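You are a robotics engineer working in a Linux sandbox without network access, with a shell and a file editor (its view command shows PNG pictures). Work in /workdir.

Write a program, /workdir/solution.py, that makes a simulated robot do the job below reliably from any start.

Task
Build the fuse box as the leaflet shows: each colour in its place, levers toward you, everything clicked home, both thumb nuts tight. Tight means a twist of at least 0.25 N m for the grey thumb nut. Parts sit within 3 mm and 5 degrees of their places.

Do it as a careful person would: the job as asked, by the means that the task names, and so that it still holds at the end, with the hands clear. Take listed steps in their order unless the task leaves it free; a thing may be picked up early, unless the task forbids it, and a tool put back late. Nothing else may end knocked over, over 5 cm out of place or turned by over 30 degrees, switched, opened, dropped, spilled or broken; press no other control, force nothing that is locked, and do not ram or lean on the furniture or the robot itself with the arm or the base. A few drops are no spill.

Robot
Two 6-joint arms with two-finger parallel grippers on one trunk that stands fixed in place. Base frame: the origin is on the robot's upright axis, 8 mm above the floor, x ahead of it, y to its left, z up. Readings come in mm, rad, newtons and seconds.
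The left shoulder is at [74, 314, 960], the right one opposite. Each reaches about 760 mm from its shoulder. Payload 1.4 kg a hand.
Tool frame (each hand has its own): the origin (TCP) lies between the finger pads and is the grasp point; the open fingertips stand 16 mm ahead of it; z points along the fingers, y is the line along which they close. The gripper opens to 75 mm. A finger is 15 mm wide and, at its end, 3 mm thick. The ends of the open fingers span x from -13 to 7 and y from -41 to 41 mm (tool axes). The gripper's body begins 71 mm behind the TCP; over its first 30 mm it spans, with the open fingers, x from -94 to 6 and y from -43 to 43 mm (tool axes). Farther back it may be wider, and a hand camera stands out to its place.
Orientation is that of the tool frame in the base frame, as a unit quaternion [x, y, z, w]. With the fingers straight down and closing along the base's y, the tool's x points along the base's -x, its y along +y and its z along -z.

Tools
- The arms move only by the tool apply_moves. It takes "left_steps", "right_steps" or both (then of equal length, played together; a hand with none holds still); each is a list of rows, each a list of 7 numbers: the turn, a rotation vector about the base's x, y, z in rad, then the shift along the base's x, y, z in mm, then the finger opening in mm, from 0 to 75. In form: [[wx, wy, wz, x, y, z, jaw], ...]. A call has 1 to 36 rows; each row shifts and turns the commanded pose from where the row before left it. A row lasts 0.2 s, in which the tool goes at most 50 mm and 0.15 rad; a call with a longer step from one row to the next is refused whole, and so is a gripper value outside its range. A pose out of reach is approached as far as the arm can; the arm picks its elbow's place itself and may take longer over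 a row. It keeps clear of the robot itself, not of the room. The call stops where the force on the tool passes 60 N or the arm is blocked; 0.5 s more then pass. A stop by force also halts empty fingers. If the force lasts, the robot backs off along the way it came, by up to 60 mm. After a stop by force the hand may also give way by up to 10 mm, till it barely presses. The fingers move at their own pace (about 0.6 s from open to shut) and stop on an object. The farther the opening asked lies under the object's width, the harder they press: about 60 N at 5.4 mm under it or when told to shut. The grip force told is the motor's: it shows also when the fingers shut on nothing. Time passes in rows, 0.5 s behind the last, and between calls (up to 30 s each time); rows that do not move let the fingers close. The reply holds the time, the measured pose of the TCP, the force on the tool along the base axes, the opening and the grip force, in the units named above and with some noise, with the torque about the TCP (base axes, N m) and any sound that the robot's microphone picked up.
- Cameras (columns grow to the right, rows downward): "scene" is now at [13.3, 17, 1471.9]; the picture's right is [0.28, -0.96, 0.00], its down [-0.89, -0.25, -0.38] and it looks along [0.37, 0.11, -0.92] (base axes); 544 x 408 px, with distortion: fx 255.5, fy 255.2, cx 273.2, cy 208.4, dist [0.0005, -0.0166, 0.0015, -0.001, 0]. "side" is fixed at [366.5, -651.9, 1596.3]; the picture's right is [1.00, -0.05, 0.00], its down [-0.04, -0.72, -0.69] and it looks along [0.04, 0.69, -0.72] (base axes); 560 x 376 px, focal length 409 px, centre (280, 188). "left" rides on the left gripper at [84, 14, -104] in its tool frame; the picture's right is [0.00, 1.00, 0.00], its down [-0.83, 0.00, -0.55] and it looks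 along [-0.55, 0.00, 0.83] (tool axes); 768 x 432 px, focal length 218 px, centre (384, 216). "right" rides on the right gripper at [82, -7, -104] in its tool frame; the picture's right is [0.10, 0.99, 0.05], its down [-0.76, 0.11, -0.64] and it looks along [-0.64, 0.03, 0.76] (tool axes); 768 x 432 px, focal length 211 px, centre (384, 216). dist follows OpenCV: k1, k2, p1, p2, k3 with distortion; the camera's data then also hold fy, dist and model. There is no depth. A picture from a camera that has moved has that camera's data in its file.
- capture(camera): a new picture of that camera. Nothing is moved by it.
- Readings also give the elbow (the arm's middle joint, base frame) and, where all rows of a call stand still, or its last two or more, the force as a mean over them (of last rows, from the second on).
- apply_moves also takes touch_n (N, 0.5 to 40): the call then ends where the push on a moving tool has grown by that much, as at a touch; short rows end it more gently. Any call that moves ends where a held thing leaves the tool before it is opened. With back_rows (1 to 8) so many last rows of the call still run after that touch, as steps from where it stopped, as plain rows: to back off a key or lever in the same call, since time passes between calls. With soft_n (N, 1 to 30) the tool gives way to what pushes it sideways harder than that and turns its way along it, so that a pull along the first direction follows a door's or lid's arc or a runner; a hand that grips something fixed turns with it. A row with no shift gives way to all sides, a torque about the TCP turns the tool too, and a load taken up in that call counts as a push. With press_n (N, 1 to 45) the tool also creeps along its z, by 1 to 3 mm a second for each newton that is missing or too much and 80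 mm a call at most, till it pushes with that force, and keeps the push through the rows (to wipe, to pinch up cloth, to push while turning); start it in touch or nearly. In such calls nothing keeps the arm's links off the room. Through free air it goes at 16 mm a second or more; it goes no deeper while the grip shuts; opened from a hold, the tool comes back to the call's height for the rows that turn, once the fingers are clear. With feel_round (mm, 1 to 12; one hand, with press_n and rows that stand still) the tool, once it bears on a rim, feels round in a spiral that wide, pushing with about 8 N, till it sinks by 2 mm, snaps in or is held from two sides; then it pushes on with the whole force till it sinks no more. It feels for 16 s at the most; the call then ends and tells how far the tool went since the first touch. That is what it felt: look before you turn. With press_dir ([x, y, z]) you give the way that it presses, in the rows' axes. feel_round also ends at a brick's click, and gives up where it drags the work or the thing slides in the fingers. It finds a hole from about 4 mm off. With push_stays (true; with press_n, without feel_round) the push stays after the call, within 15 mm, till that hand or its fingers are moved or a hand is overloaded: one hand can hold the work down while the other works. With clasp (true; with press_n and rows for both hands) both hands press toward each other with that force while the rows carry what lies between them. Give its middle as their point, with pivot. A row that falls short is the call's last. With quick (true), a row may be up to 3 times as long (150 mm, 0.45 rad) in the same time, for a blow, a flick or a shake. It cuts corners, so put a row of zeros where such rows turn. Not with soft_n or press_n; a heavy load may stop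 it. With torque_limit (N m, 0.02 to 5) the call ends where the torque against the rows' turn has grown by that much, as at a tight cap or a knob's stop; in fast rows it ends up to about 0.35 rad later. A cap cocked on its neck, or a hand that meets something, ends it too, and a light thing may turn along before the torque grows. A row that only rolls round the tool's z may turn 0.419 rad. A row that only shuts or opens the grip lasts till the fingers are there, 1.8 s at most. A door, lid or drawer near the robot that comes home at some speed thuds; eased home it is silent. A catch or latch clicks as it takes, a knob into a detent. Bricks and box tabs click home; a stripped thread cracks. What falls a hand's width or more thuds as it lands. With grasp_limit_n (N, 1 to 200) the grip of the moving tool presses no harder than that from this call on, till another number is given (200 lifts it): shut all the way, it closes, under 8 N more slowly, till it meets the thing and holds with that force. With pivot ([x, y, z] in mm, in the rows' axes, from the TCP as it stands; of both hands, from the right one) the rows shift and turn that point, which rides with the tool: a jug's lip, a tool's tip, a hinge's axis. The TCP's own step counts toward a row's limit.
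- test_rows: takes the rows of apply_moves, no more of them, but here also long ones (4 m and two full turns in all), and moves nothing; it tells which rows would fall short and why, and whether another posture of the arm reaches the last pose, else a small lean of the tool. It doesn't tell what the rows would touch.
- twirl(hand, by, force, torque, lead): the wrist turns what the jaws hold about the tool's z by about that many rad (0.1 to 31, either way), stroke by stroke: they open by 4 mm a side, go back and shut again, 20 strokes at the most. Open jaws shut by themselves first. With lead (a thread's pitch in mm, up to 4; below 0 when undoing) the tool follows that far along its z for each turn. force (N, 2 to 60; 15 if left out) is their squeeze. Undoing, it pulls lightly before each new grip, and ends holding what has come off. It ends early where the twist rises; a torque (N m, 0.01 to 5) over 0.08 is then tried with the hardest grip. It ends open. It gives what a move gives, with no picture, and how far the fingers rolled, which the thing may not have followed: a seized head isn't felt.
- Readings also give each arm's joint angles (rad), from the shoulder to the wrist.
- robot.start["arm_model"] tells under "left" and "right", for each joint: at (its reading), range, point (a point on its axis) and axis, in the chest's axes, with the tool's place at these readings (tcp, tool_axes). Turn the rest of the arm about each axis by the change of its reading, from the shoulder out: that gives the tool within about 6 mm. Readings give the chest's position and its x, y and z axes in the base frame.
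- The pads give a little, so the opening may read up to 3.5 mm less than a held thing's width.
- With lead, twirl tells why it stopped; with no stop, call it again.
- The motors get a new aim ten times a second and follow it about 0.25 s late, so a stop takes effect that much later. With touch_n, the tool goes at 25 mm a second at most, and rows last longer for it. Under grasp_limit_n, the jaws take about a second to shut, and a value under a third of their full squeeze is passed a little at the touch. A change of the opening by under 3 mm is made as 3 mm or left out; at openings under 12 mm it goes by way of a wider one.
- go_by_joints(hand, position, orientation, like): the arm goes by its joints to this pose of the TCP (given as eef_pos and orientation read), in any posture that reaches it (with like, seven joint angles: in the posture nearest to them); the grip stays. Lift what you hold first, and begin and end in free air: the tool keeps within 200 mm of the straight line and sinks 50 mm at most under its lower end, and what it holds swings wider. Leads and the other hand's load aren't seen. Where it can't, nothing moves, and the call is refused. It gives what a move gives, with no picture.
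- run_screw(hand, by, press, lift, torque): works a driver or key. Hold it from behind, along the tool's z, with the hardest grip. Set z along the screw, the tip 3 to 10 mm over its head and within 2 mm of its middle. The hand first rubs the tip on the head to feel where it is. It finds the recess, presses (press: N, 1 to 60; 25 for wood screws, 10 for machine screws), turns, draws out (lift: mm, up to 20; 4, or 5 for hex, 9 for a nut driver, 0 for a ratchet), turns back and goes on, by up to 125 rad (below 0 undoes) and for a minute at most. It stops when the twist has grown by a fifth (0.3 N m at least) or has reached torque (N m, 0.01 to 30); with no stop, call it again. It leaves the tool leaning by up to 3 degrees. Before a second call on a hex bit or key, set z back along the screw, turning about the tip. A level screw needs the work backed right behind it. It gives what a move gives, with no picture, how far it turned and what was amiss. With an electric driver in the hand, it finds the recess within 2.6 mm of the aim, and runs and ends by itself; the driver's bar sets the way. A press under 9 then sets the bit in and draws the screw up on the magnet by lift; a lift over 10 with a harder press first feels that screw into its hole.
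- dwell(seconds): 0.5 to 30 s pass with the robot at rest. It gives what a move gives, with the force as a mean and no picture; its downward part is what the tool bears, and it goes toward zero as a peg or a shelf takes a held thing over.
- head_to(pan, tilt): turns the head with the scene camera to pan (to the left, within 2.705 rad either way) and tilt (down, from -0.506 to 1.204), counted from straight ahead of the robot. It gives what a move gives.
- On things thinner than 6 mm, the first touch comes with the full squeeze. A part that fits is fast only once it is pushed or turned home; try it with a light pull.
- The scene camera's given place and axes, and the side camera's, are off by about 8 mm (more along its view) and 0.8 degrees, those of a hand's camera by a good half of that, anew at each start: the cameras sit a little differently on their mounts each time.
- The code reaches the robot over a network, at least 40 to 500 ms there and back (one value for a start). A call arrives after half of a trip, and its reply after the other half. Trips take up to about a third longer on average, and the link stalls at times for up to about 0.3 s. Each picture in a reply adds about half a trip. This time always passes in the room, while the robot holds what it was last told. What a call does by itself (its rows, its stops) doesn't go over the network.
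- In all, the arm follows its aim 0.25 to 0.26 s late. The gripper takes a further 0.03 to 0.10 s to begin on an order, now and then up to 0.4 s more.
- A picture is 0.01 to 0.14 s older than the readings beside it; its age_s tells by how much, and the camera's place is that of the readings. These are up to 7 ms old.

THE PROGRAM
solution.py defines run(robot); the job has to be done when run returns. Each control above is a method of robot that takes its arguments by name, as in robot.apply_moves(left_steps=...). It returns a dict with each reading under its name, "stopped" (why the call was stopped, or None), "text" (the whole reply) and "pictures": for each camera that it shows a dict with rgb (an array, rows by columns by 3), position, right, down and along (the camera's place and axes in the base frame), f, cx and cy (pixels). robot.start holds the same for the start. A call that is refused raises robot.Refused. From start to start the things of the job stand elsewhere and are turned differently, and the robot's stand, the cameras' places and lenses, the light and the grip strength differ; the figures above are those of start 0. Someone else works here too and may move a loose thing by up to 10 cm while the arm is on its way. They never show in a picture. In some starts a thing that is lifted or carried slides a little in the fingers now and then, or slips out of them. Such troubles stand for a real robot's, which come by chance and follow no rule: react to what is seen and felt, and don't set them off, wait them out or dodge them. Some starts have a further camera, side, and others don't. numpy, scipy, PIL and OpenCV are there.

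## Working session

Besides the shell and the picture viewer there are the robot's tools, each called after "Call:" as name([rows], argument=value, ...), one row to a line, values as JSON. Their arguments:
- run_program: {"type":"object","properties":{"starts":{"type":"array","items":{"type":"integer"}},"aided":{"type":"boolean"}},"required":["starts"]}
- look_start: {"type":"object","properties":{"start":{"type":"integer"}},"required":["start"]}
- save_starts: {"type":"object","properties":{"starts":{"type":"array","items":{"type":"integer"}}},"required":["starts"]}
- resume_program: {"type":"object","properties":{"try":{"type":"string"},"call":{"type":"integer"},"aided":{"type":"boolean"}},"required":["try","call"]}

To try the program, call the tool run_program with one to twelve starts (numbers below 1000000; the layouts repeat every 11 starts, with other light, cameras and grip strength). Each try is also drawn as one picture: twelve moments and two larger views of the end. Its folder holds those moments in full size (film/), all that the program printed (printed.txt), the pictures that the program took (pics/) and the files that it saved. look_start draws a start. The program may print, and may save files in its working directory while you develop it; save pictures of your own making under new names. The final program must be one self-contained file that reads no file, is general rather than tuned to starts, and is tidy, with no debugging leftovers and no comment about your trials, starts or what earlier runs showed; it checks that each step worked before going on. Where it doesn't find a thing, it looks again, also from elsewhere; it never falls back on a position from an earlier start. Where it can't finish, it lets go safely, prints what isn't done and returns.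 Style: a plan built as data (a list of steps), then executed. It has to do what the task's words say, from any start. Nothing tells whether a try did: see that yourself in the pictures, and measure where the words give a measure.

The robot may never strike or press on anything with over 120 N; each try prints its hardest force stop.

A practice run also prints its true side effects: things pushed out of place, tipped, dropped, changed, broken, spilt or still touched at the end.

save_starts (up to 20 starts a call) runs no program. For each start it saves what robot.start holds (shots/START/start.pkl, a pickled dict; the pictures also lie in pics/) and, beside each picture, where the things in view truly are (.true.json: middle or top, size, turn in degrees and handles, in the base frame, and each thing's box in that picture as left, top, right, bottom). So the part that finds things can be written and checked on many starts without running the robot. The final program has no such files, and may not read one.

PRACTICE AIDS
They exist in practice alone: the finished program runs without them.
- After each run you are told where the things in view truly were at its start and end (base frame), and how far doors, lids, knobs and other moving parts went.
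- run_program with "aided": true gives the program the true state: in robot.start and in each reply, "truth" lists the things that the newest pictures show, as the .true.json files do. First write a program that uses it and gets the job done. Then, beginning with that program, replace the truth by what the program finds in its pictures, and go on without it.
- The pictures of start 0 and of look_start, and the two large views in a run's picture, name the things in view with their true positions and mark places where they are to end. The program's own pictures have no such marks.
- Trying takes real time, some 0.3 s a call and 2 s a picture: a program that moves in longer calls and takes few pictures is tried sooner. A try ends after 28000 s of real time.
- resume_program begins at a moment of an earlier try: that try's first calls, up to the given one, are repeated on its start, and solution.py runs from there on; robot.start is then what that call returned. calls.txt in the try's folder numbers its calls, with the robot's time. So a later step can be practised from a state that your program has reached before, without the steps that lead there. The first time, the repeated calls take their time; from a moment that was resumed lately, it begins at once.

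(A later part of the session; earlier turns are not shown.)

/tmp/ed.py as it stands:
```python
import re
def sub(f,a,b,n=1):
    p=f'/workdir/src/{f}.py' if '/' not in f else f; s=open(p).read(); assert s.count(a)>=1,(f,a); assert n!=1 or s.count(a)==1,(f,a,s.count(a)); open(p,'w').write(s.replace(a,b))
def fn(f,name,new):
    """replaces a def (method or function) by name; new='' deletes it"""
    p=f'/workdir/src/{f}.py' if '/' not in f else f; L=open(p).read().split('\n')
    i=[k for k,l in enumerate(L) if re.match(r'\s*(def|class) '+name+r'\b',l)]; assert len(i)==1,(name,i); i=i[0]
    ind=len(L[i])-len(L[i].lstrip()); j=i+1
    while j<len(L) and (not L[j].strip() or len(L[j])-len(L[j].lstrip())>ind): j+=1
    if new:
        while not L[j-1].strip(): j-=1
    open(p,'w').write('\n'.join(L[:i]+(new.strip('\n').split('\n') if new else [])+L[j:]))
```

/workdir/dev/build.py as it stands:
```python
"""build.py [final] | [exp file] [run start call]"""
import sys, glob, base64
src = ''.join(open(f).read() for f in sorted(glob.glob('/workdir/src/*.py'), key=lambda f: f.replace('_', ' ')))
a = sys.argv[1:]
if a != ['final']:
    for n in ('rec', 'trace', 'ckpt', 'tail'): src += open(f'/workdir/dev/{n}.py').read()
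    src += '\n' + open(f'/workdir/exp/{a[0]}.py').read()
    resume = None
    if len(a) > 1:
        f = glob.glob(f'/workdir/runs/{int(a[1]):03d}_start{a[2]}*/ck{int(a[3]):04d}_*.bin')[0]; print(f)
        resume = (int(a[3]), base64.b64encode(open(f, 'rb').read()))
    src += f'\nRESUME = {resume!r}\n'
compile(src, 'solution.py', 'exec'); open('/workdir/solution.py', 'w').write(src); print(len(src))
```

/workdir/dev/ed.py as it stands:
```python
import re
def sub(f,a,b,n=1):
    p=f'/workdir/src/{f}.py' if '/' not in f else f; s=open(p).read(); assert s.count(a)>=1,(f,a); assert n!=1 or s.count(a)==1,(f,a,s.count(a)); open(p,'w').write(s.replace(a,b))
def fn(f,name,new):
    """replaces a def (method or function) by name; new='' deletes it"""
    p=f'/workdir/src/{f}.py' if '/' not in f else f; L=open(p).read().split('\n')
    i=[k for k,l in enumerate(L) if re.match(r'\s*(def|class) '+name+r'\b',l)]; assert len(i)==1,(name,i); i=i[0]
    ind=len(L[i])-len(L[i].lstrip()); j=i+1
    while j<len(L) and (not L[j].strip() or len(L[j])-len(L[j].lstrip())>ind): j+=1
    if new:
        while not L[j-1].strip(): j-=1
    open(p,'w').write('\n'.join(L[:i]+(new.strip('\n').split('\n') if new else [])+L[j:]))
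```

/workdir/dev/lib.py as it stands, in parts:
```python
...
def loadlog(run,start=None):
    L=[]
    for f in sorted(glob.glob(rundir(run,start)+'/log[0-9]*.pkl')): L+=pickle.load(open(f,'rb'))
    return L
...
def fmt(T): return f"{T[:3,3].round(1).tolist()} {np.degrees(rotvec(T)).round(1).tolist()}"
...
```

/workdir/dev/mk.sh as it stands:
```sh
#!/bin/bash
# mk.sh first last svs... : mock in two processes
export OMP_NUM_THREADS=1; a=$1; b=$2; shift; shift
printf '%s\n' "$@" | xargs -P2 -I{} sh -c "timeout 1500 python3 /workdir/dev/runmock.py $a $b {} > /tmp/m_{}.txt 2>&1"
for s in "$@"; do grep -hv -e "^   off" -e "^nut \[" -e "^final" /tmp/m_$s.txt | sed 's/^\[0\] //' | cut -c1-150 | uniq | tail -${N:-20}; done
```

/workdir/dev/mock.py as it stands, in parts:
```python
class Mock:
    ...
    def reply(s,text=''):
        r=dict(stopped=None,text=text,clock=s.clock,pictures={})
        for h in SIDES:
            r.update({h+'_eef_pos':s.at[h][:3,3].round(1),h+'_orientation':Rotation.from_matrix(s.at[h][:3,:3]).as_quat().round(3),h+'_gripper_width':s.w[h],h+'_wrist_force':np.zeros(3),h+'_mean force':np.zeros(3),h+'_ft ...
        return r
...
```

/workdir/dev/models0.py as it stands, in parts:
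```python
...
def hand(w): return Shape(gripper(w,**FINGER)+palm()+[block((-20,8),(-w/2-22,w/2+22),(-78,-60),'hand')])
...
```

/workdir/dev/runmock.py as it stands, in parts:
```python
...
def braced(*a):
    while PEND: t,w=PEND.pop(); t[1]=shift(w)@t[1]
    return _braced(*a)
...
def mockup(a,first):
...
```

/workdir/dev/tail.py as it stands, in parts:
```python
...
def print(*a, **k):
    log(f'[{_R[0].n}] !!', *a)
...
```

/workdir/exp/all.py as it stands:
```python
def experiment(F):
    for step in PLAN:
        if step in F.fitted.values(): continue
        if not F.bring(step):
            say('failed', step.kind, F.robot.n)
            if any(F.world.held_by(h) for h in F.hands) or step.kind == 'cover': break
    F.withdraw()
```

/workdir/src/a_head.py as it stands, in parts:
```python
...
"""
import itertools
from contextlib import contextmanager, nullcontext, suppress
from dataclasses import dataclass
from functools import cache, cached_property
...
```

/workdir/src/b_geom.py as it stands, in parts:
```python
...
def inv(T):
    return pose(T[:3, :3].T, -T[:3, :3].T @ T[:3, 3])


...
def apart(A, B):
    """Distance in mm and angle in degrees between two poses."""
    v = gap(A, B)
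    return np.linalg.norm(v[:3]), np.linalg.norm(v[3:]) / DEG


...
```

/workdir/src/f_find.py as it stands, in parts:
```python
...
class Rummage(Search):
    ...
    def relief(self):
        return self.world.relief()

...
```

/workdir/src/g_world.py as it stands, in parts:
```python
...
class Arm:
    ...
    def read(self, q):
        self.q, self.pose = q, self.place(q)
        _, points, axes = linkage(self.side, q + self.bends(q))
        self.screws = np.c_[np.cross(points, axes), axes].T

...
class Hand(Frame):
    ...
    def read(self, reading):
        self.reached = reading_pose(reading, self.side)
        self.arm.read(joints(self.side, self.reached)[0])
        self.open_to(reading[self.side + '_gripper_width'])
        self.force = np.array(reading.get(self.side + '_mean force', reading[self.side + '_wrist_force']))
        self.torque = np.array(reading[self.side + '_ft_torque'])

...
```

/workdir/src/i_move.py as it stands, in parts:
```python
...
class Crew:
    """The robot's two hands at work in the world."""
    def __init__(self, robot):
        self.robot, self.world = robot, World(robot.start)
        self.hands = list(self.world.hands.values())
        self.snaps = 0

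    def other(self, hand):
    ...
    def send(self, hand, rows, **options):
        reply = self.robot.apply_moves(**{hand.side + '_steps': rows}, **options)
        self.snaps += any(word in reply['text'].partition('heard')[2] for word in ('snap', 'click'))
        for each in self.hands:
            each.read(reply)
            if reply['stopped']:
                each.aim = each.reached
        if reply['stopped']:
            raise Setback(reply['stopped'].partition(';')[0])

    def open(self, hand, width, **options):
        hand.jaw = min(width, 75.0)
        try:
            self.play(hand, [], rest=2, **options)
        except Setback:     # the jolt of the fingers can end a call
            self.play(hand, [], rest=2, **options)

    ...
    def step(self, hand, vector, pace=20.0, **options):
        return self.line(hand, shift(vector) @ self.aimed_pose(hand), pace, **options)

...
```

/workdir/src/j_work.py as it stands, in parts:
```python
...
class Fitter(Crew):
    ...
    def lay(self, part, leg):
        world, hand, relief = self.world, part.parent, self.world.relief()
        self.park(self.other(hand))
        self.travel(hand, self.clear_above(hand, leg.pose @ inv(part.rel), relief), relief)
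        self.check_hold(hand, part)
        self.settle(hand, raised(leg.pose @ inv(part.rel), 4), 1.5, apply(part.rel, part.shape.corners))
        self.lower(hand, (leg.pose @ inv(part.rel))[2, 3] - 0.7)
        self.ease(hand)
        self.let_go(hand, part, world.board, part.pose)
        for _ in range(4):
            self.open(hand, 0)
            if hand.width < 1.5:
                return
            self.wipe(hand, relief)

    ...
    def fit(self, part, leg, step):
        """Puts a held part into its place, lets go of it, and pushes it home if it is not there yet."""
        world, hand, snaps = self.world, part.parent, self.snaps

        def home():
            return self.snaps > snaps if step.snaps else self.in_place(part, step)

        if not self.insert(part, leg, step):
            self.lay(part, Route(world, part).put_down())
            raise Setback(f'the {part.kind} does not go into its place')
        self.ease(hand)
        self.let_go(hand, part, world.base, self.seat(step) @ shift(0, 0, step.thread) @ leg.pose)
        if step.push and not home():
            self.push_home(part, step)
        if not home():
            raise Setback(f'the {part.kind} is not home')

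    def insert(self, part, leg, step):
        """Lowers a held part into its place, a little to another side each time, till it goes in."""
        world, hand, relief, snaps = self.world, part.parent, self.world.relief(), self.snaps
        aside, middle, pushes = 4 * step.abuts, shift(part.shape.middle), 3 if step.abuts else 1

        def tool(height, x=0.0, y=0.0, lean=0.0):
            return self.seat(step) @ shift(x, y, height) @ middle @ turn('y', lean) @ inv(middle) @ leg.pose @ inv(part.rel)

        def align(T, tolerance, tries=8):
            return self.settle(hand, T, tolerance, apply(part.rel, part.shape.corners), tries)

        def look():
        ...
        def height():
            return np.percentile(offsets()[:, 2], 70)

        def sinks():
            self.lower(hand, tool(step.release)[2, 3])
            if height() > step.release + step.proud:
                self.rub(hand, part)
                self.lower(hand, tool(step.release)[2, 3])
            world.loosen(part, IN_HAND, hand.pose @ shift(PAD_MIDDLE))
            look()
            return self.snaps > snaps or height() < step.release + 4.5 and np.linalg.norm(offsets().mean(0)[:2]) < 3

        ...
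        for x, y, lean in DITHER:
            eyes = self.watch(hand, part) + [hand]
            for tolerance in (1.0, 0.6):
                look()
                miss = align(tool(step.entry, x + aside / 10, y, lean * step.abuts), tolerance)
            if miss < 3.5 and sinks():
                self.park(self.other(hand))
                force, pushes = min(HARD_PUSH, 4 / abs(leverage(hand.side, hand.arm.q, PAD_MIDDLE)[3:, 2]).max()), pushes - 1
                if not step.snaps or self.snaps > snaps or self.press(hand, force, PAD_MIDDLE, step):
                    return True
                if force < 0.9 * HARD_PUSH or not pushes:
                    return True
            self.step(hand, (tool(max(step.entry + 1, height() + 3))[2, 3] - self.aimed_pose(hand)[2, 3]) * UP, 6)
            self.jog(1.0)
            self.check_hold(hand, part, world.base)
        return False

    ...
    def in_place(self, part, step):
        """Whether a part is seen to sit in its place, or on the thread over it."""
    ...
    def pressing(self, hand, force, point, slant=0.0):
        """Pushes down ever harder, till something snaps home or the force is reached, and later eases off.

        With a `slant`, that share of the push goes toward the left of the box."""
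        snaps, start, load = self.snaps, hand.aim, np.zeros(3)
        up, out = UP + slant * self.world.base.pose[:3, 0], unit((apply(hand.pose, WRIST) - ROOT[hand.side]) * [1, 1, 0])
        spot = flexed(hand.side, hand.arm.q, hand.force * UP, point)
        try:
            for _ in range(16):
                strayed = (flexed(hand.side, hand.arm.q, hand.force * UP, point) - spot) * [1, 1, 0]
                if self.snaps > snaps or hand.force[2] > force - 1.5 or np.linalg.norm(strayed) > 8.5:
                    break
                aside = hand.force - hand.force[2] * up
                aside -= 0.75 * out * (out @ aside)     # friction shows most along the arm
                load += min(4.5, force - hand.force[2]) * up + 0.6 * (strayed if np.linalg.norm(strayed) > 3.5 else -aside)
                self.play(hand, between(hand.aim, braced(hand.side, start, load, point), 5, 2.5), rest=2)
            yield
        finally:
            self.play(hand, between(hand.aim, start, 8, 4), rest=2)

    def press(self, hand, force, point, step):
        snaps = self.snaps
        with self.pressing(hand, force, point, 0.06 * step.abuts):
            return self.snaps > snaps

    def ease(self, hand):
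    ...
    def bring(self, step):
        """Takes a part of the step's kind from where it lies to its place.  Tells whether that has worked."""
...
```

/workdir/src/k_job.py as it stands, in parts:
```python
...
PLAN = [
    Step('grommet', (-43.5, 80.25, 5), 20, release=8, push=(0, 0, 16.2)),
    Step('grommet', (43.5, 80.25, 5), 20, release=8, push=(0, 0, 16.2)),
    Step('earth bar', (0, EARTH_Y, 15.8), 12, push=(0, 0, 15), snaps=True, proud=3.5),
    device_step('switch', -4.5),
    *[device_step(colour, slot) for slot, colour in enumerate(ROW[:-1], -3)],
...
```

View /workdir/v/a.png

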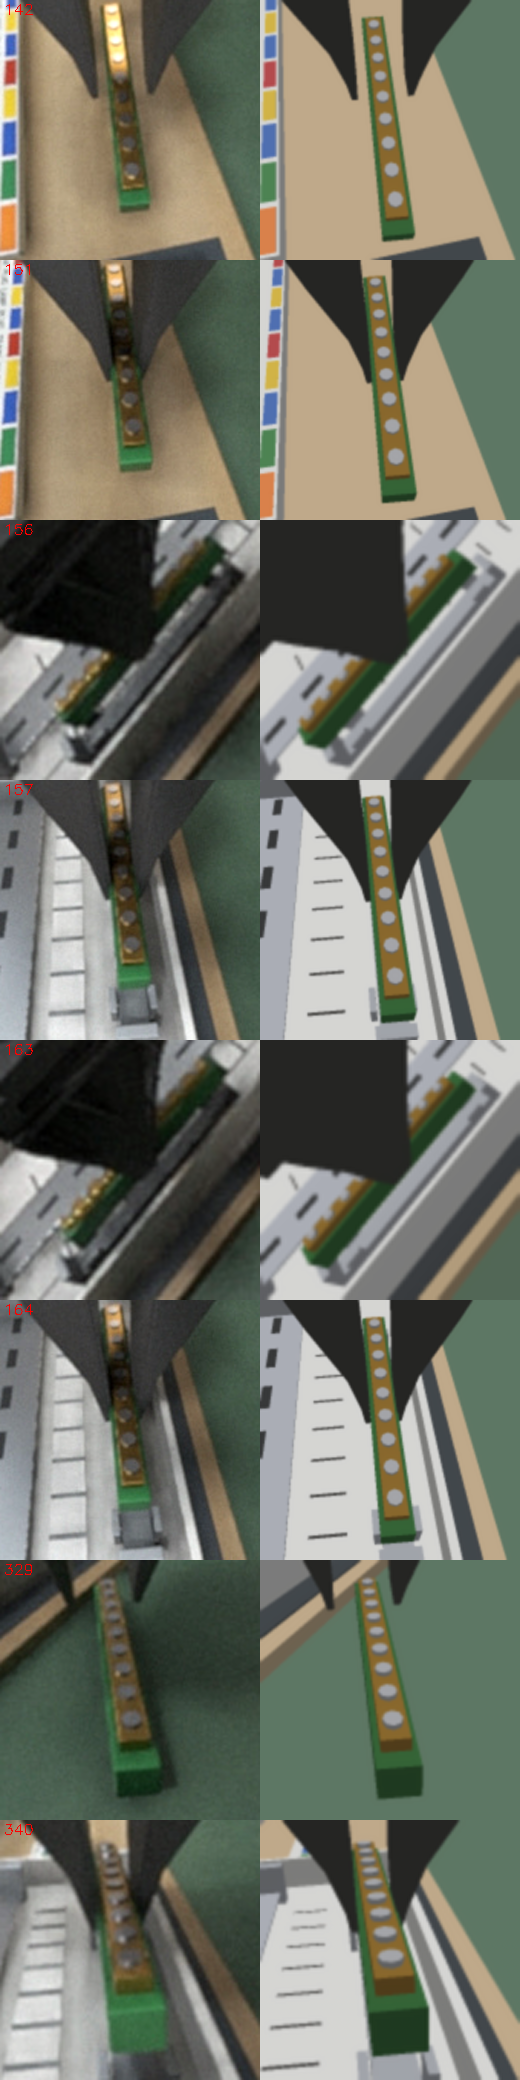

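```bash
cd /workdir && grep -v -e '\] !! nut \[' -e '\] !! final' runs/026_start36/trace.txt | cut -c1-130 | grep -A12 '^\[330\]'; ./q "
L=loadlog(26,36); sounds(L); tcalls(L,348,420,'sixteen')" | cut -c1-330
```

```text
[330] blue fit c0.0
[364] !! blue: the blue has slid in the fingers
[364] blue fit c1.0
   off [-0.4,0.0,0.5] [0.1,0.4,-0.2] sup 0.28 base [-1.2,2.6,0.4] [-0.2,0.0,0.0]
[403] yellow pick c10.0 l at[0,0,52] yy z[0.0,0.0,-1.0] sk0 lean0
[417] yellow lay c8.8 [310.0,0.0]
[429] yellow pick c2.7 r at[8,0,52] yy z[-0.5,0.0,-0.9] sk0 lean30
[441] yellow fit c0.0
   off [-0.4,0.0,0.3] [0.1,-0.1,-0.2] sup 0.33 base [-1.8,3.2,0.4] [-0.2,0.0,0.0]
[474] blue pick c9.8 l at[0,0,52] yy z[0.0,0.0,-1.0] sk0 lean0
[486] blue lay c0.0 [310.0,0.0]
[496] blue pick c2.5 r at[7,0,55] yy z[-0.3,0.0,-1.0] sk0 lean15
[510] blue fit c0.0
[(161, 'heard: snap'), (255, 'heard: snap'), (311, 'heard: snap'), (397, 'heard: snap'), (398, 'heard: pop'), (399, 'heard: snap'), (468, 'heard: snap'), (542, 'heard: snap'), (615, 'heard: snap'), (687, 'heard: snap'), (759, 'heard: snap'), (837, 'heard: snap'), (909, 'heard: snap'), (1239, 'heard: snap'), (1575, 'heard: thud |
 | [0,0,0]F[-7,-3,7]
349 capl est[-32.7,-0.5,43.6][-0.2,-1.0,0.3] 98/0.50 true[514.0,-67.0,788.0] y-100 t3 b0.47
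350 capr est[-31.7,0.7,42.4][-0.2,-1.3,-0.3] 214/0.30 true[514.0,-67.0,788.0] y-100 t3 b0.39 | [-144,562,155]F[0,1,-1] | [-6,-4,-7]F[-6,-4,13] | [-5,-4,-6]F[-5,-4,19] | [-4,-5,-6]F[-6,-4,25] | [-6,-3,-6]F[-3,-4,26] | [-4,-5,-6]F[-5,-4,29] | [-5,-4,-5]F[1,-3,34] | [-1,-5,-5]F[-3,-3,40] | [-4,-3,-5]F[-2,-5,45] | [-2,-5,-4]F[-3,-4,
363 capr est[-32.0,-0.2,44.9][-0.2,-2.1,0.2] 214/0.31 true[514.0,-66.0,790.0] y-100 t5 b0.42 | [0,-2,73]F[7,2,-1]
365 capr est[-31.2,-1.0,118.1][-0.1,-1.1,0.1] 190/0.32 true[513.0,-66.0,864.0] y-100 t4 b0.41 | [1,-2,0]F[4,2,-2] | [0,0,-4]F[5,2,0] | [1,0,-15]F[-2,0,-1] | [0,0,-3]F[-3,-2,-1] | [0,0,-15]F[-1,0,-1] | [0,0,-16]F[0,0,0] | [0,0,-15]F[0,0,0] | [144,-563,-154]F[-1,2,1]
374 capl est[-29.3,0.3,51.7][-0.1,-0.6,0.2] 135/0.52 true[514.0,-69.0,798.0] y-100 t3 b0.48
375 capr est[-29.4,0.1,52.0][-0.1,-0.9,0.1] 212/0.29 true[514.0,-69.0,798.0] y-100 t3 b0.40 | [0,3,-4]F[2,0,-1] | [0,0,0]F[2,1,-1] | [0,1,0]F[-3,0,-2]
379 capl est[-33.8,0.8,48.3][0.1,0.5,0.2] 109/0.52 true[516.0,-65.0,794.0] y-100 t1 b0.48
380 capr est[-33.8,0.9,48.1][0.1,0.4,0.1] 205/0.29 true[516.0,-65.0,794.0] y-100 t1 b0.38 | [-1,0,0]F[3,2,-2] | [0,0,1]F[3,0,-3] | [0,0,1]F[5,2,-2] | [0,0,-4]F[0,0,-1] | [0,0,-4]F[2,0,0] | [0,0,-2]F[3,0,2] | [0,0,-1]F[4,0,4] | [0,0,-1]F[4,-1,6]
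389 capl est[-34.5,-0.7,41.9][-0.2,1.2,0.1] 97/0.48 true[515.0,-64.0,787.0] y-100 t0 b0.49
390 capr est[-34.1,0.2,41.5][0.0,1.0,-0.2] 210/0.32 true[515.0,-64.0,787.0] y-100 t0 b0.41 | [-144,562,153]F[1,2,-1] | [0,-5,-7]F[-3,-2,8] | [-4,-4,-7]F[-2,-2,13] | [-3,-4,-6]F[0,-3,19] | [-2,-6,-6]F[-4,-3,24] | [-5,-5,-6]F[-3,-3,27] | [-4,-5,-6]F[0,-2,28]heard: snap | [19,30,38]F[3,0,1]heard: pop | [0,0,0]F[2,0,0] w50.2heard: s
402 capr b0.39 | [-292,-443,127]F[2,-3,1] | [245,-237,-128]F[-2,0,1]
405 capl b0.00 | [1,1,-7]F[0,1,1] | [-1,0,-1]F[0,0,1]
408 capl b0.00 | [0,0,-26]F[-5,1,1]
410 capl b0.00 | [0,0,-1]F[-1,0,1] | [-1,0,-1]F[1,-1,0] | [0,0,0]F[-1,-1,0] w41.1 | [0,0,3]F[-1,0,-2] | [0,0,8]F[-2,0,-2]
416 capl est[-383.6,-66.5,30.4][-0.2,0.1,-7.6] 215/0.38 true[502.0,209.0,777.0] y96 t0 b0.00 | [-206,-319,-6]F[0,0,-1]
418 capl est[-51.5,-207.7,26.4][-0.3,-0.0,0.1] 216/0.35 true[516.0,-64.0,786.0] y-100 t0 b0.53 | [1,0,-1]F[-1,3,-1] | [0,0,-4]F[0,-1,3]
```

```bash
cd /workdir && cat > /tmp/p3.py <<'E'
import re
for d in sorted(glob.glob('/workdir/runs/0[12]*_start*')):
    run,st=map(int,re.findall(r'(\d+)_start(\d+)',d)[0])
    if run<17: continue
    try: L=loadlog(run,st)
    except Exception as x: continue
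    S=[(e['n'],e['r']['text'].partition('heard')[2].split('\n')[0][2:30]) for e in L if 'heard' in e['r'].get('text','')]
    odd=[(S[max(i-1,0):i+2]) for i,s in enumerate(S) if s[1]!='snap']
    print(run,st,sum(s[1]=='snap' for s in S),[o for o in odd if any('pop' in s[1] or 'crack' in s[1] for s in o[1:2])],[s for s in S if s[1] not in('snap','pop')])
E
./q "$(cat /tmp/p3.py)" 2>&1 | cut -c1-330
```

```text
17 0 1 [] []
17 1 2 [] []
17 3 2 [] []
17 6 11 [] []
17 8 3 [] []
18 6 1 [] []
19 22 0 [] []
19 23 12 [] []
19 24 12 [] []
19 25 1 [] []
19 26 0 [] []
19 27 11 [] []
19 28 6 [] [(1314, 'thud')]
19 29 12 [] []
19 30 0 [] []
19 31 12 [] [(137, 'thud')]
19 32 0 [] []
20 31 0 [] []
21 31 0 [] []
22 31 0 [] []
23 31 0 [] []
24 31 0 [] []
25 33 12 [] []
25 37 11 [[(286, 'snap'), (335, 'snap, pop, pop'), (336, 'snap')]] [(335, 'snap, pop, pop')]
25 41 2 [] []
25 43 8 [] []
26 34 12 [] []
26 35 12 [] []
26 36 13 [[(397, 'snap'), (398, 'pop'), (399, 'snap')]] [(1575, 'thud')]
26 38 11 [] []
26 39 12 [] []
26 42 12 [] []
26 52 12 [] []
```

```bash
cd /workdir && python3 - <<'E'
exec(open('dev/ed.py').read())
sub('i_move',"""        self.snaps = 0
""","""        self.clicked = False        # whether the part in work has been heard to click home, and not to pop out since
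""")
sub('i_move',"""        self.snaps += any(word in reply['text'].partition('heard')[2] for word in ('snap', 'click'))
""","""        for sound in re.findall('snap|click|pop', reply['text'].partition('heard')[2]):
            self.clicked = sound != 'pop'
""")
sub('a_head',"import itertools\n","import itertools\nimport re\n")
sub('j_work',"""        world, hand, snaps = self.world, part.parent, self.snaps

        def home():
            return self.snaps > snaps if step.snaps else self.in_place(part, step)
""","""        world, hand, self.clicked = self.world, part.parent, False

        def home():
            return self.clicked if step.snaps else self.in_place(part, step)
""")
sub('j_work',"""        world, hand, relief, snaps = self.world, part.parent, self.world.relief(), self.snaps
""","""        world, hand, relief = self.world, part.parent, self.world.relief()
""")
sub('j_work',"return self.snaps > snaps or height()","return self.clicked or height()")
sub('j_work',"if not step.snaps or self.snaps > snaps or self.press","if not step.snaps or self.clicked or self.press")
sub('j_work',"""        snaps, start, load = self.snaps, hand.aim, np.zeros(3)
""","""        start, load = hand.aim, np.zeros(3)
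""")
sub('j_work',"if self.snaps > snaps or hand.force[2] > force - 1.5","if self.clicked or hand.force[2] > force - 1.5")
sub('j_work',"""        snaps = self.snaps
        with self.pressing(hand, force, point, 0.06 * step.abuts):
            return self.snaps > snaps
""","""        with self.pressing(hand, force, point, 0.06 * step.abuts):
            return self.clicked
""")
E
grep -n "snaps" src/*.py dev/*.py exp/all.py | cut -c1-170; sed -n '/def jog/,/def watch/p' src/j_work.py
```

```text
src/j_work.py:216:            return self.clicked if step.snaps else self.in_place(part, step)
src/j_work.py:273:                if not step.snaps or self.clicked or self.press(hand, force, PAD_MIDDLE, step):
src/j_work.py:356:            self.press(hand, HARD_PUSH if step.snaps else FIRM_PUSH, [0, 0, TIP], step)
src/j_work.py:363:        """Pushes down ever harder, till something snaps home or the force is reached, and later eases off.
src/k_job.py:15:    snaps: bool = False     # whether it clicks when it is home
src/k_job.py:23:    return Step(kind, (slot * PITCH, 0, 6.2), entry, abuts=True, push=(0, 3, 64), snaps=True, proud=4.5)
src/k_job.py:29:    Step('earth bar', (0, EARTH_Y, 15.8), 12, push=(0, 0, 15), snaps=True, proud=3.5),
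src/k_job.py:36:    Step('strip', (0, STRIP_Y, 65.2), 5, push=(0, 0, 9.8), snaps=True, proud=4.5, on='cover'),
dev/det.py:10:    F=Fitter.__new__(Fitter); F.world=W; F.hands=list(W.hands.values()); F.fitted={}; F.snaps=0
dev/mock.py:49:                    if step.snaps and d[2]<1.5 and len(t)<3: t.append(1); text='heard: snap'
    def jog(self, size):
        """Allows for the box having been pushed a little, and the cover on it within its play."""
        world = self.world
        world.loosen(world.board, spread(0.2 * size, 0.04 * size, 0))
        world.loosen(world.base, spread(size, 0.4 * size, 0.1))
        for part, step in self.fitted.items():
            if part.kind == 'cover':
                world.fade(part, inv(world.base.pose) @ self.seat(step), 1 - 0.25 * size, spread(1, 0.5, 0.4))

    def in_place(self, part, step):
        """Whether a part is seen to sit in its place, or on the thread over it."""
        middle = shift(part.shape.middle)
        offs = [gap(self.seat(step) @ middle, part.pose @ twin @ middle) for twin in KINDS[part.kind].twins]
        off = min(offs, key=lambda off: np.linalg.norm(off[3:]))
        if step.thread:
            off[2], off[5] = max(off[2] - step.thread - 2, 0), 0
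        return part.seen and np.linalg.norm(off[:3]) < 2.5 and np.linalg.norm(off[3:]) < (4.5 + step.thread) * DEG

    def watch(self, hand, part):
```

```bash
cd /workdir && N=200 timeout 560 dev/mk.sh 0 19 17_0 9_10 > /tmp/m1.txt 2>&1; grep -h -e ': ' -e FAIL -e calls -e Error /tmp/m1.txt
```

```text
blue busbar: the blue busbar is not where it was
blue busbar: the blue busbar is not where it was
start 17_0 calls 815 pics 349 time 190
start 9_10 calls 732 pics 300 time 127
```

```bash
cd /workdir && grep -h -e ': ' -e FAIL -e calls /tmp/all.txt; grep -B3 -A3 'not where' /tmp/m1.txt
```

```text
start 17_0 calls 827 pics 345 time 155
grommet: no way to bring it is found
grommet: it is not in sight
FAILED grommet
cover: the fingers shut to 19.8 mm, not 10.9 mm
start 15_1 calls 929 pics 494 time 306
start 14_2 calls 759 pics 317 time 111
switch: no way to bring it is found
strip: the strip is another way round
strip: the strip is another way round
start 17_3 calls 967 pics 401 time 189
start 12_4 calls 882 pics 350 time 142
grommet: it is not in sight
FAILED grommet
start 9_5 calls 1017 pics 511 time 345
start 13_6 calls 792 pics 322 time 111
start 12_7 calls 721 pics 316 time 176
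start 14_8 calls 640 pics 271 time 94
start 11_9 calls 800 pics 345 time 166
start 9_10 calls 732 pics 302 time 100
nut pick c2.0 l at[0,0,12] yy z[-0.5,0.0,-0.9] sk0 lean28
nut lay c3.1 [290.0,220.0]
blue busbar drag c15.3 l from[-130.0,157.0,0.0] by[-60.0,0.0,0.0] at[1.0,3.0,3.0] lean16
blue busbar: the blue busbar is not where it was
blue busbar drag c14.2 l from[-190.0,157.0,-0.0] by[0.0,-40.0,0.0] at[1.0,3.0,2.0] lean12
blue busbar: the blue busbar is not where it was
blue busbar pick c31.2 l at[52,-4,2] yz z[0.0,1.0,0.0] sk0 lean0
blue busbar lay c0.0 [312.0,-0.0]
blue busbar pick c20.6 r at[-70,-4,2] yz z[0.0,1.0,0.0] sk0 lean0
```

```bash
cd /workdir && cat > /tmp/p4.py <<'E'
import sys; sys.argv=sys.argv[:1]
exec(open('/workdir/dev/runmock.py').read())
F,M=mockup('17_0',14)
_ex=Crew.examine
ims=[]
def ex(self,hand,part):
    t=min((t for t in M.things if t[0]==part.kind),key=lambda t:apart(t[1],part.pose)[0]); T0=part.pose
    print('before',fmt(inv(t[1])@part.pose))
    lose=self.world.lose
    def spy(p):
        print('lost at',fmt(inv(t[1])@p.pose),p.shown,p.support); lose(p)
    self.world.lose=spy
    try: v=_ex(self,hand,part); print('after',fmt(inv(t[1])@part.pose),part.shown,part.support); return v
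    finally: del self.world.lose
Fitter.examine=ex
F.bring(PLAN[14])
E
python3 /tmp/p4.py 2>&1 | cut -c1-150 | head -40
```

```text
[0] nut pick c2.0 l at[0,0,12] yy z[-0.5,0.0,-0.9] sk0 lean28
before [-0.0, -0.0, 0.0] [-0.0, 0.0, 60.0]
after [0.0, 0.1, 0.0] [-0.1, -0.0, 60.2] 79 0.7974967375926238
before [0.0, 0.1, 0.1] [-0.3, -0.2, 60.3]
after [0.0, 0.1, 0.1] [-0.2, -0.1, 60.3] 81 0.6722765215593371
[0] nut lay c3.1 [290.0,220.0]
[0] blue busbar drag c15.3 l from[-130.0,157.0,-0.0] by[-60.0,0.0,0.0] at[1.0,3.0,3.0] lean16
before [58.9, 0.0, -11.4] [-0.0, 0.0, -0.0]
lost at [52.4, 0.0, 0.0] [-0.0, 0.0, 0.0] 233 0.4215953695071724
blue busbar: the blue busbar is not where it was
[0] blue busbar drag c14.2 l from[-190.0,157.0,-0.0] by[0.0,-40.0,0.0] at[1.0,3.0,2.0] lean12
before [-7.6, 0.0, -39.3] [-0.0, -0.0, -0.0]
lost at [-7.6, 0.0, -39.3] [-0.0, -0.0, -0.0] 169 0.002436282235748578
blue busbar: the blue busbar is not where it was
[0] blue busbar pick c31.2 l at[52,-4,2] yz z[0.0,1.0,0.0] sk0 lean0
before [0.0, 0.0, 0.0] [0.0, 0.0, 180.0]
after [0.0, 0.1, 0.0] [-0.0, 0.0, -180.0] 238 0.8624927011499987
before [-0.0, -0.1, 0.1] [0.0, 0.0, 180.0]
after [0.0, 0.0, 0.1] [-0.0, 0.0, -180.0] 254 0.8655960647736096
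[0] blue busbar lay c0.0 [312.0,0.0]
[0] blue busbar pick c20.6 r at[70,-4,2] yz z[0.0,1.0,0.0] sk0 lean0
before [-0.0, 0.8, 0.0] [0.0, 0.2, 179.9]
after [0.0, 0.4, 0.1] [0.0, -0.2, -180.0] 249 0.8092266725186963
before [-0.0, 0.4, 0.0] [-0.1, -0.1, -179.9]
after [-0.0, 0.1, 0.1] [0.0, -0.0, -180.0] 298 0.8606090928694502
[0] blue busbar hand_over c0.0 l at[0,0,9] yy z[0.3,0.0,-1.0] sk0.0 lean49
before [0.0, 0.2, -0.0] [0.1, -0.1, 180.0]
after [0.0, 0.1, -0.0] [0.0, -0.1, 180.0] 131 0.7812952345911557
[0] blue busbar fit c0.3
   off [-0.4,-0.1,-0.2] [-0.1,-0.1,0.1] sup 0.79 base [-0.0,-0.0,0.0] [0.0,-0.0,-0.0]
```

```bash
cd /workdir && sed -i 's/    while PEND: t,w=PEND.pop()/    while PEND and a[3] is not PAD_MIDDLE: t,w=PEND.pop()/' dev/runmock.py && cp -r src bak/src_10 && python3 dev/build.py all && wc solution.py && df -h /workdir | tail -1 && du -sh runs
```

```text
153044
  2943  18421 153044 solution.py
/dev/vda        252G  9.5G   72G  12% /
7.3G	runs
```

Call:
run_program(starts=[44,45,47,48,49,51,54], aided=true)

```text
start 44: the simulator could not run this start; take another

start 45: the simulator could not run this start; take another

start 47: the simulator could not run this start; take another

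start 48: the simulator could not run this start; take another

start 49: the simulator could not run this start; take another

start 51: the simulator could not run this start; take another

start 54: the simulator could not run this start; take another
```

```bash
cd /workdir; ls -dt runs/* | head -9; ls runs/027* 2>/dev/null | head -30; free -m; ps aux --sort=-rss | head -5 | cut -c1-200
```

```text
runs/026_start38
runs/026_start39
runs/026_start36
runs/026_start34
runs/026_start42
runs/026_start52
runs/026_start35
runs/025_start33
runs/025_start37
               total        used        free      shared  buff/cache   available
Mem:            3984         378        3330          13         535        3605
Swap:              0           0           0
USER       PID %CPU %MEM    VSZ   RSS TTY      STAT START   TIME COMMAND
root         1  0.5  0.4  68628 16500 ?        S<Ll 07:06   5:13 /process_api --firecracker-init --addr 0.0.0.0:2024 --max-ws-buffer-size 32768 --block-local-connections --log-vsock-port 5002 --contro
agent    32374  0.0  0.1   7112  4228 ?        R    22:31   0:00 ps aux --sort=-rss
agent      979  0.0  0.0   6072  3512 ?        Ss   07:22   0:01 bash /dev/fd/3
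```

Call:
run_program(starts=[55,56,58,59,60,62,65], aided=true)

```text
start 55: the program ran to its end; ended at 2338 s after 1422 calls; force stops 0; side effects: none; picture: runs/028_start55/film.png
truly, at the start (base frame, mm): cable grommet middle [435.0, -151.0, 750.0], turned 117.0 degrees; cable grommet middle [461.0, -268.0, 741.0], turned -26.0 degrees; brown comb busbar middle [597.0, 217.0, 753.0], turned 118.0 degrees; blue comb busbar middle [589.0, 359.0, 744.0], turned 92.0 degrees; fuse box cover middle [619.0, -78.0, 770.0], turned 101.0 degrees; green earth bar middle [427.0, -87.0, 747.0], turned 10.0 degrees; residual current switch middle [570.0, 560.0, 758.0], turned 60.0 degrees; twenty amp breaker middle [334.0, 525.0, 776.0], turned 100.0 degrees; sixteen amp breaker middle [385.0, 324.0, 776.0], turned 95.0 degrees; ten amp breaker middle [444.0, 520.0, 776.0], turned -90.0 degrees; sixteen amp breaker middle [354.0, 379.0, 776.0], turned -81.0 degrees; twenty amp breaker middle [457.0, 445.0, 776.0], turned -77.0 degrees; ten amp breaker middle [330.0, 482.0, 776.0], turned 88.0 degrees; sixteen amp breaker middle [469.0, 375.0, 776.0], turned 102.0 degrees; two amp breaker middle [450.0, 409.0, 775.0], turned -73.0 degrees; night rate contactor middle [352.0, 430.0, 775.0], turned 106.0 degrees
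truly, at the end (base frame, mm): cable grommet middle [540.0, 245.0, 757.0], turned -77.0 degrees; cable grommet middle [559.0, 161.0, 757.0], turned -78.0 degrees; brown comb busbar middle [433.0, 176.0, 796.0], turned 103.0 degrees; blue comb busbar middle [509.0, 194.0, 796.0], turned 103.0 degrees; fuse box cover middle [471.0, 184.0, 795.0], turned -77.0 degrees; green earth bar middle [411.0, 172.0, 768.0], turned 103.0 degrees; residual current switch middle [454.0, 262.0, 787.0], turned -77.0 degrees; twenty amp breaker middle [459.0, 236.0, 786.0], turned -77.0 degrees; sixteen amp breaker middle [471.0, 185.0, 786.0], turned -78.0 degrees; ten amp breaker middle [479.0, 151.0, 785.0], turned -76.0 degrees; sixteen amp breaker middle [463.0, 219.0, 786.0], turned -78.0 degrees; twenty amp breaker middle [475.0, 168.0, 786.0], turned -77.0 degrees; ten amp breaker middle [467.0, 202.0, 785.0], turned -78.0 degrees; sixteen amp breaker middle [483.0, 134.0, 786.0], turned -76.0 degrees; two amp breaker middle [486.0, 117.0, 785.0], turned -76.0 degrees; night rate contactor middle [490.0, 100.0, 784.0], turned -77.0 degrees
calls 1423 cpu 246

start 56: the program ran to its end; ended at 2759 s after 1456 calls; force stops 0; side effects: none; picture: runs/028_start56/film.png
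truly, at the start (base frame, mm): cable grommet middle [428.0, -105.0, 751.0], turned 107.0 degrees; cable grommet middle [538.0, -176.0, 751.0], turned -116.0 degrees; brown comb busbar middle [641.0, 427.0, 736.0], turned 100.0 degrees; blue comb busbar middle [648.0, 246.0, 757.0], turned 104.0 degrees; fuse box cover middle [624.0, -45.0, 772.0], turned 97.0 degrees; green earth bar middle [417.0, 7.0, 750.0], turned -86.0 degrees; residual current switch middle [491.0, 668.0, 760.0], turned 128.0 degrees; twenty amp breaker middle [361.0, 394.0, 778.0], turned 109.0 degrees; sixteen amp breaker middle [465.0, 421.0, 778.0], turned -61.0 degrees; ten amp breaker middle [461.0, 466.0, 777.0], turned 107.0 degrees; sixteen amp breaker middle [348.0, 498.0, 778.0], turned -97.0 degrees; twenty amp breaker middle [485.0, 513.0, 778.0], turned 98.0 degrees; ten amp breaker middle [464.0, 554.0, 777.0], turned 108.0 degrees; sixteen amp breaker middle [357.0, 449.0, 778.0], turned -80.0 degrees; two amp breaker middle [345.0, 584.0, 777.0], turned 47.0 degrees; night rate contactor middle [280.0, 528.0, 749.0], turned -170.0 degrees
truly, at the end (base frame, mm): cable grommet middle [531.0, 294.0, 759.0], turned -79.0 degrees; brown comb busbar middle [420.0, 227.0, 798.0], turned -79.0 degrees; blue comb busbar middle [498.0, 242.0, 798.0], turned 101.0 degrees; fuse box cover middle [459.0, 236.0, 798.0], turned -80.0 degrees; green earth bar middle [397.0, 223.0, 770.0], turned -79.0 degrees; residual current switch middle [444.0, 314.0, 789.0], turned -80.0 degrees; twenty amp breaker middle [449.0, 287.0, 788.0], turned -79.0 degrees; sixteen amp breaker middle [459.0, 235.0, 788.0], turned -79.0 degrees; ten amp breaker middle [456.0, 252.0, 787.0], turned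 -79.0 degrees; sixteen amp breaker middle [469.0, 182.0, 788.0], turned -79.0 degrees; twenty amp breaker middle [462.0, 217.0, 788.0], turned -79.0 degrees; ten amp breaker middle [466.0, 199.0, 787.0], turned -79.0 degrees; sixteen amp breaker middle [452.0, 270.0, 788.0], turned -79.0 degrees; two amp breaker middle [472.0, 165.0, 787.0], turned -79.0 degrees; night rate contactor middle [475.0, 147.0, 786.0], turned -79.0 degrees; circuit name strip middle [414.0, 228.0, 817.0], turned -80.0 degrees
calls 1457 cpu 309

start 58: the program ran to its end; ended at 3281 s after 1483 calls; force stops 0; side effects: none; picture: runs/028_start58/film.png
truly, at the start (base frame, mm): cable grommet middle [361.0, -408.0, 751.0], turned -108.0 degrees; cable grommet middle [482.0, -541.0, 743.0], turned 160.0 degrees; brown comb busbar middle [634.0, -120.0, 757.0], turned -100.0 degrees; blue comb busbar middle [657.0, -143.0, 746.0], turned 80.0 degrees; fuse box cover middle [555.0, -375.0, 771.0], turned 79.0 degrees; green earth bar middle [374.0, -330.0, 749.0], turned 168.0 degrees; residual current switch middle [740.0, 267.0, 760.0], turned 111.0 degrees; twenty amp breaker middle [592.0, 111.0, 777.0], turned -88.0 degrees; sixteen amp breaker middle [502.0, 209.0, 777.0], turned 97.0 degrees; ten amp breaker middle [510.0, 291.0, 776.0], turned -107.0 degrees; sixteen amp breaker middle [499.0, 175.0, 777.0], turned -86.0 degrees; twenty amp breaker middle [598.0, 161.0, 777.0], turned 68.0 degrees; ten amp breaker middle [503.0, 136.0, 776.0], turned -80.0 degrees; sixteen amp breaker middle [482.0, 60.0, 777.0], turned -112.0 degrees; two amp breaker middle [609.0, 55.0, 776.0], turned -69.0 degrees; night rate contactor middle [616.0, 221.0,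 775.0], turned 98.0 degrees
truly, at the end (base frame, mm): cable grommet middle [587.0, -58.0, 759.0], turned -98.0 degrees; cable grommet middle [574.0, -141.0, 759.0], turned -98.0 degrees; brown comb busbar middle [466.0, -83.0, 796.0], turned -98.0 degrees; blue comb busbar middle [541.0, -94.0, 796.0], turned 82.0 degrees; fuse box cover middle [503.0, -87.0, 796.0], turned -99.0 degrees; green earth bar middle [445.0, -79.0, 769.0], turned 82.0 degrees; residual current switch middle [746.0, 293.0, 757.0], turned 80.0 degrees; twenty amp breaker middle [511.0, -38.0, 787.0], turned -99.0 degrees; sixteen amp breaker middle [496.0, -138.0, 786.0], turned -98.0 degrees; ten amp breaker middle [506.0, -71.0, 786.0], turned -99.0 degrees; sixteen amp breaker middle [503.0, -88.0, 786.0], turned -99.0 degrees; twenty amp breaker middle [501.0, -105.0, 787.0], turned -99.0 degrees; ten amp breaker middle [498.0, -121.0, 786.0], turned -99.0 degrees; sixteen amp breaker middle [508.0, -54.0, 786.0], turned -99.0 degrees; two amp breaker middle [493.0, -155.0, 785.0], turned -98.0 degrees; night rate contactor middle [491.0, -171.0, 785.0], turned -98.0 degrees
failed switch 278
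failed nut 1481
calls 1484 cpu 345

start 59: the program ran to its end; ended at 2919 s after 1580 calls; force stops 0; side effects: none; picture: runs/028_start59/film.png
truly, at the start (base frame, mm): cable grommet middle [471.0, -320.0, 762.0], turned 45.0 degrees; cable grommet middle [336.0, -155.0, 753.0], turned -12.0 degrees; brown comb busbar middle [644.0, 41.0, 767.0], turned -82.0 degrees; blue comb busbar middle [693.0, 48.0, 767.0], turned -82.0 degrees; fuse box cover middle [655.0, -222.0, 782.0], turned 104.0 degrees; green earth bar middle [483.0, -197.0, 761.0], turned 83.0 degrees; residual current switch middle [647.0, 361.0, 770.0], turned 117.0 degrees; twenty amp breaker middle [536.0, 300.0, 788.0], turned 72.0 degrees; sixteen amp breaker middle [436.0, 228.0, 788.0], turned -65.0 degrees; ten amp breaker middle [538.0, 208.0, 787.0], turned -85.0 degrees; sixteen amp breaker middle [439.0, 174.0, 788.0], turned 111.0 degrees; twenty amp breaker middle [397.0, 378.0, 788.0], turned -17.0 degrees; ten amp breaker middle [412.0, 291.0, 787.0], turned 138.0 degrees; sixteen amp breaker middle [556.0, 242.0, 788.0], turned 88.0 degrees; two amp breaker middle [508.0, 347.0, 787.0], turned -92.0 degrees; night rate contactor middle [534.0, 417.0, 762.0], turned 150.0 degrees
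truly, at the end (base frame, mm): cable grommet middle [598.0, -16.0, 769.0], turned 93.0 degrees; cable grommet middle [593.0, 69.0, 769.0], turned 93.0 degrees; brown comb busbar middle [479.0, 20.0, 808.0], turned -87.0 degrees; blue comb busbar middle [555.0, 24.0, 808.0], turned 94.0 degrees; fuse box cover middle [518.0, 24.0, 807.0], turned -87.0 degrees; green earth bar middle [457.0, 19.0, 780.0], turned 93.0 degrees; residual current switch middle [513.0, 99.0, 798.0], turned -88.0 degrees; twenty amp breaker middle [518.0, 5.0, 798.0], turned -86.0 degrees; sixteen amp breaker middle [515.0, 56.0, 797.0], turned -86.0 degrees; ten amp breaker middle [516.0, 39.0, 797.0], turned -86.0 degrees; sixteen amp breaker middle [517.0, 22.0, 797.0], turned -87.0 degrees; twenty amp breaker middle [514.0, 73.0, 799.0], turned -87.0 degrees; ten amp breaker middle [519.0, -12.0, 797.0], turned -86.0 degrees; sixteen amp breaker middle [520.0, -29.0, 797.0], turned -86.0 degrees; two amp breaker middle [521.0, -46.0, 796.0], turned -86.0 degrees; night rate contactor middle [522.0, -63.0, 796.0], turned -86.0 degrees
calls 1581 cpu 222

start 60: the program ran to its end; ended at 2767 s after 1519 calls; force stops 0; side effects: none; picture: runs/028_start60/film.png
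truly, at the start (base frame, mm): cable grommet middle [357.0, -424.0, 753.0], turned -65.0 degrees; cable grommet middle [393.0, -522.0, 751.0], turned -63.0 degrees; brown comb busbar middle [632.0, -94.0, 748.0], turned 80.0 degrees; blue comb busbar middle [680.0, -144.0, 739.0], turned -106.0 degrees; fuse box cover middle [534.0, -397.0, 773.0], turned 79.0 degrees; green earth bar middle [364.0, -316.0, 752.0], turned -68.0 degrees; residual current switch middle [650.0, 247.0, 761.0], turned 60.0 degrees; twenty amp breaker middle [454.0, 107.0, 779.0], turned -103.0 degrees; sixteen amp breaker middle [570.0, 175.0, 778.0], turned 95.0 degrees; ten amp breaker middle [485.0, 248.0, 778.0], turned 93.0 degrees; sixteen amp breaker middle [461.0, 146.0, 778.0], turned -116.0 degrees; twenty amp breaker middle [542.0, 21.0, 779.0], turned 71.0 degrees; ten amp breaker middle [470.0, 192.0, 778.0], turned -100.0 degrees; sixteen amp breaker middle [442.0, 37.0, 778.0], turned -115.0 degrees; two amp breaker middle [557.0, 128.0, 777.0], turned -101.0 degrees; night rate contactor middle [548.0, 78.0, 777.0], turned 72.0 degrees
truly, at the end (base frame, mm): cable grommet middle [557.0, -98.0, 761.0], turned -100.0 degrees; cable grommet middle [542.0, -181.0, 761.0], turned -101.0 degrees; brown comb busbar middle [437.0, -118.0, 797.0], turned -101.0 degrees; blue comb busbar middle [511.0, -132.0, 797.0], turned -101.0 degrees; fuse box cover middle [473.0, -127.0, 797.0], turned -100.0 degrees; green earth bar middle [416.0, -115.0, 771.0], turned 80.0 degrees; residual current switch middle [487.0, -52.0, 789.0], turned -100.0 degrees; twenty amp breaker middle [483.0, -76.0, 788.0], turned -101.0 degrees; sixteen amp breaker middle [464.0, -175.0, 788.0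], turned -101.0 degrees; ten amp breaker middle [467.0, -158.0, 787.0], turned -101.0 degrees; sixteen amp breaker middle [474.0, -126.0, 788.0], turned -101.0 degrees; twenty amp breaker middle [470.0, -142.0, 788.0], turned -101.0 degrees; ten amp breaker middle [477.0, -109.0, 787.0], turned -101.0 degrees; sixteen amp breaker middle [480.0, -93.0, 788.0], turned -101.0 degrees; two amp breaker middle [461.0, -191.0, 787.0], turned -101.0 degrees; night rate contactor middle [458.0, -208.0, 786.0], turned -101.0 degrees
calls 1520 cpu 343

start 62: the program ran to its end; ended at 2289 s after 1205 calls; force stops 0; side effects: none; picture: runs/028_start62/film.png
truly, at the start (base frame, mm): cable grommet middle [393.0, -257.0, 753.0], turned -164.0 degrees; cable grommet middle [483.0, -413.0, 745.0], turned 161.0 degrees; brown comb busbar middle [599.0, 19.0, 758.0], turned -88.0 degrees; blue comb busbar middle [699.0, -107.0, 739.0], turned 93.0 degrees; fuse box cover middle [582.0, -243.0, 773.0], turned 95.0 degrees; green earth bar middle [384.0, -212.0, 750.0], turned 44.0 degrees; residual current switch middle [609.0, 402.0, 761.0], turned 106.0 degrees; twenty amp breaker middle [406.0, 241.0, 779.0], turned 79.0 degrees; sixteen amp breaker middle [399.0, 332.0, 778.0], turned 107.0 degrees; ten amp breaker middle [416.0, 380.0, 778.0], turned 107.0 degrees; sixteen amp breaker middle [533.0, 232.0, 778.0], turned -88.0 degrees; twenty amp breaker middle [408.0, 278.0, 779.0], turned -88.0 degrees; ten amp breaker middle [412.0, 168.0, 778.0], turned -93.0 degrees; sixteen amp breaker middle [534.0, 266.0, 778.0], turned 90.0 degrees; two amp breaker middle [509.0, 190.0, 777.0], turned -71.0 degrees; night rate contactor middle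 [527.0, 329.0, 777.0], turned -72.0 degrees
truly, at the end (base frame, mm): cable grommet middle [552.0, -25.0, 760.0], turned -88.0 degrees; cable grommet middle [549.0, 58.0, 760.0], turned 92.0 degrees; brown comb busbar middle [437.0, 13.0, 797.0], turned -88.0 degrees; blue comb busbar middle [512.0, 16.0, 797.0], turned -88.0 degrees; fuse box cover middle [475.0, 14.0, 797.0], turned -88.0 degrees; green earth bar middle [416.0, 12.0, 771.0], turned 92.0 degrees; residual current switch middle [471.0, 89.0, 789.0], turned -88.0 degrees; twenty amp breaker middle [475.0, -3.0, 788.0], turned -88.0 degrees; sixteen amp breaker middle [476.0, -37.0, 788.0], turned -88.0 degrees; ten amp breaker middle [475.0, -20.0, 787.0], turned -88.0 degrees; sixteen amp breaker middle [473.0, 47.0, 788.0], turned -88.0 degrees; twenty amp breaker middle [472.0, 64.0, 788.0], turned -88.0 degrees; ten amp breaker middle [474.0, 30.0, 787.0], turned -88.0 degrees; sixteen amp breaker middle [474.0, 14.0, 788.0], turned -88.0 degrees; two amp breaker middle [477.0, -53.0, 787.0], turned -88.0 degrees; night rate contactor middle [477.0, -70.0, 786.0], turned -87.0 degrees
failed nut 1131
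failed nut 1203
calls 1206 cpu 497

start 65: the program ran to its end; ended at 2683 s after 1355 calls; force stops 0; side effects: none; picture: runs/028_start65/film.png
truly, at the start (base frame, mm): cable grommet middle [419.0, -306.0, 756.0], turned -95.0 degrees; cable grommet middle [390.0, -174.0, 752.0], turned -146.0 degrees; brown comb busbar middle [634.0, 53.0, 757.0], turned 78.0 degrees; blue comb busbar middle [686.0, 35.0, 761.0], turned -87.0 degrees; fuse box cover middle [628.0, -257.0, 777.0], turned 93.0 degrees; green earth bar middle [440.0, -174.0, 755.0], turned -76.0 degrees; residual current switch middle [634.0, 414.0, 765.0], turned -96.0 degrees; twenty amp breaker middle [411.0, 396.0, 783.0], turned -89.0 degrees; sixteen amp breaker middle [526.0, 360.0, 783.0], turned 72.0 degrees; ten amp breaker middle [427.0, 313.0, 782.0], turned -97.0 degrees; sixteen amp breaker middle [565.0, 247.0, 783.0], turned -69.0 degrees; twenty amp breaker middle [565.0, 308.0, 783.0], turned -72.0 degrees; ten amp breaker middle [413.0, 361.0, 782.0], turned 89.0 degrees; sixteen amp breaker middle [553.0, 197.0, 783.0], turned -97.0 degrees; two amp breaker middle [428.0, 253.0, 782.0], turned 93.0 degrees; night rate contactor middle [446.0, 204.0, 781.0], turned -57.0 degrees
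truly, at the end (base frame, mm): cable grommet middle [585.0, -18.0, 764.0], turned -89.0 degrees; cable grommet middle [583.0, 71.0, 764.0], turned -88.0 degrees; brown comb busbar middle [462.0, 22.0, 803.0], turned 92.0 degrees; blue comb busbar middle [542.0, 25.0, 803.0], turned -88.0 degrees; fuse box cover middle [501.0, 24.0, 803.0], turned -88.0 degrees; green earth bar middle [439.0, 21.0, 775.0], turned -88.0 degrees; residual current switch middle [499.0, 103.0, 794.0], turned -87.0 degrees; twenty amp breaker middle [500.0, 77.0, 793.0], turned -87.0 degrees; sixteen amp breaker middle [500.0, 59.0, 793.0], turned -88.0 degrees; ten amp breaker middle [503.0, -13.0, 792.0], turned -87.0 degrees; sixteen amp breaker middle [501.0, 23.0, 793.0], turned -87.0 degrees; twenty amp breaker middle [502.0, 5.0, 793.0], turned -87.0 degrees; ten amp breaker middle [501.0, 41.0, 792.0], turned -87.0 degrees; sixteen amp breaker middle [503.0, -30.0, 793.0], turned -87.0 degrees; two amp breaker middle [504.0, -48.0, 792.0], turned -88.0 degrees; night rate contactor middle [505.0, -66.0, 791.0], turned -88.0 degrees
calls 1356 cpu 205
```

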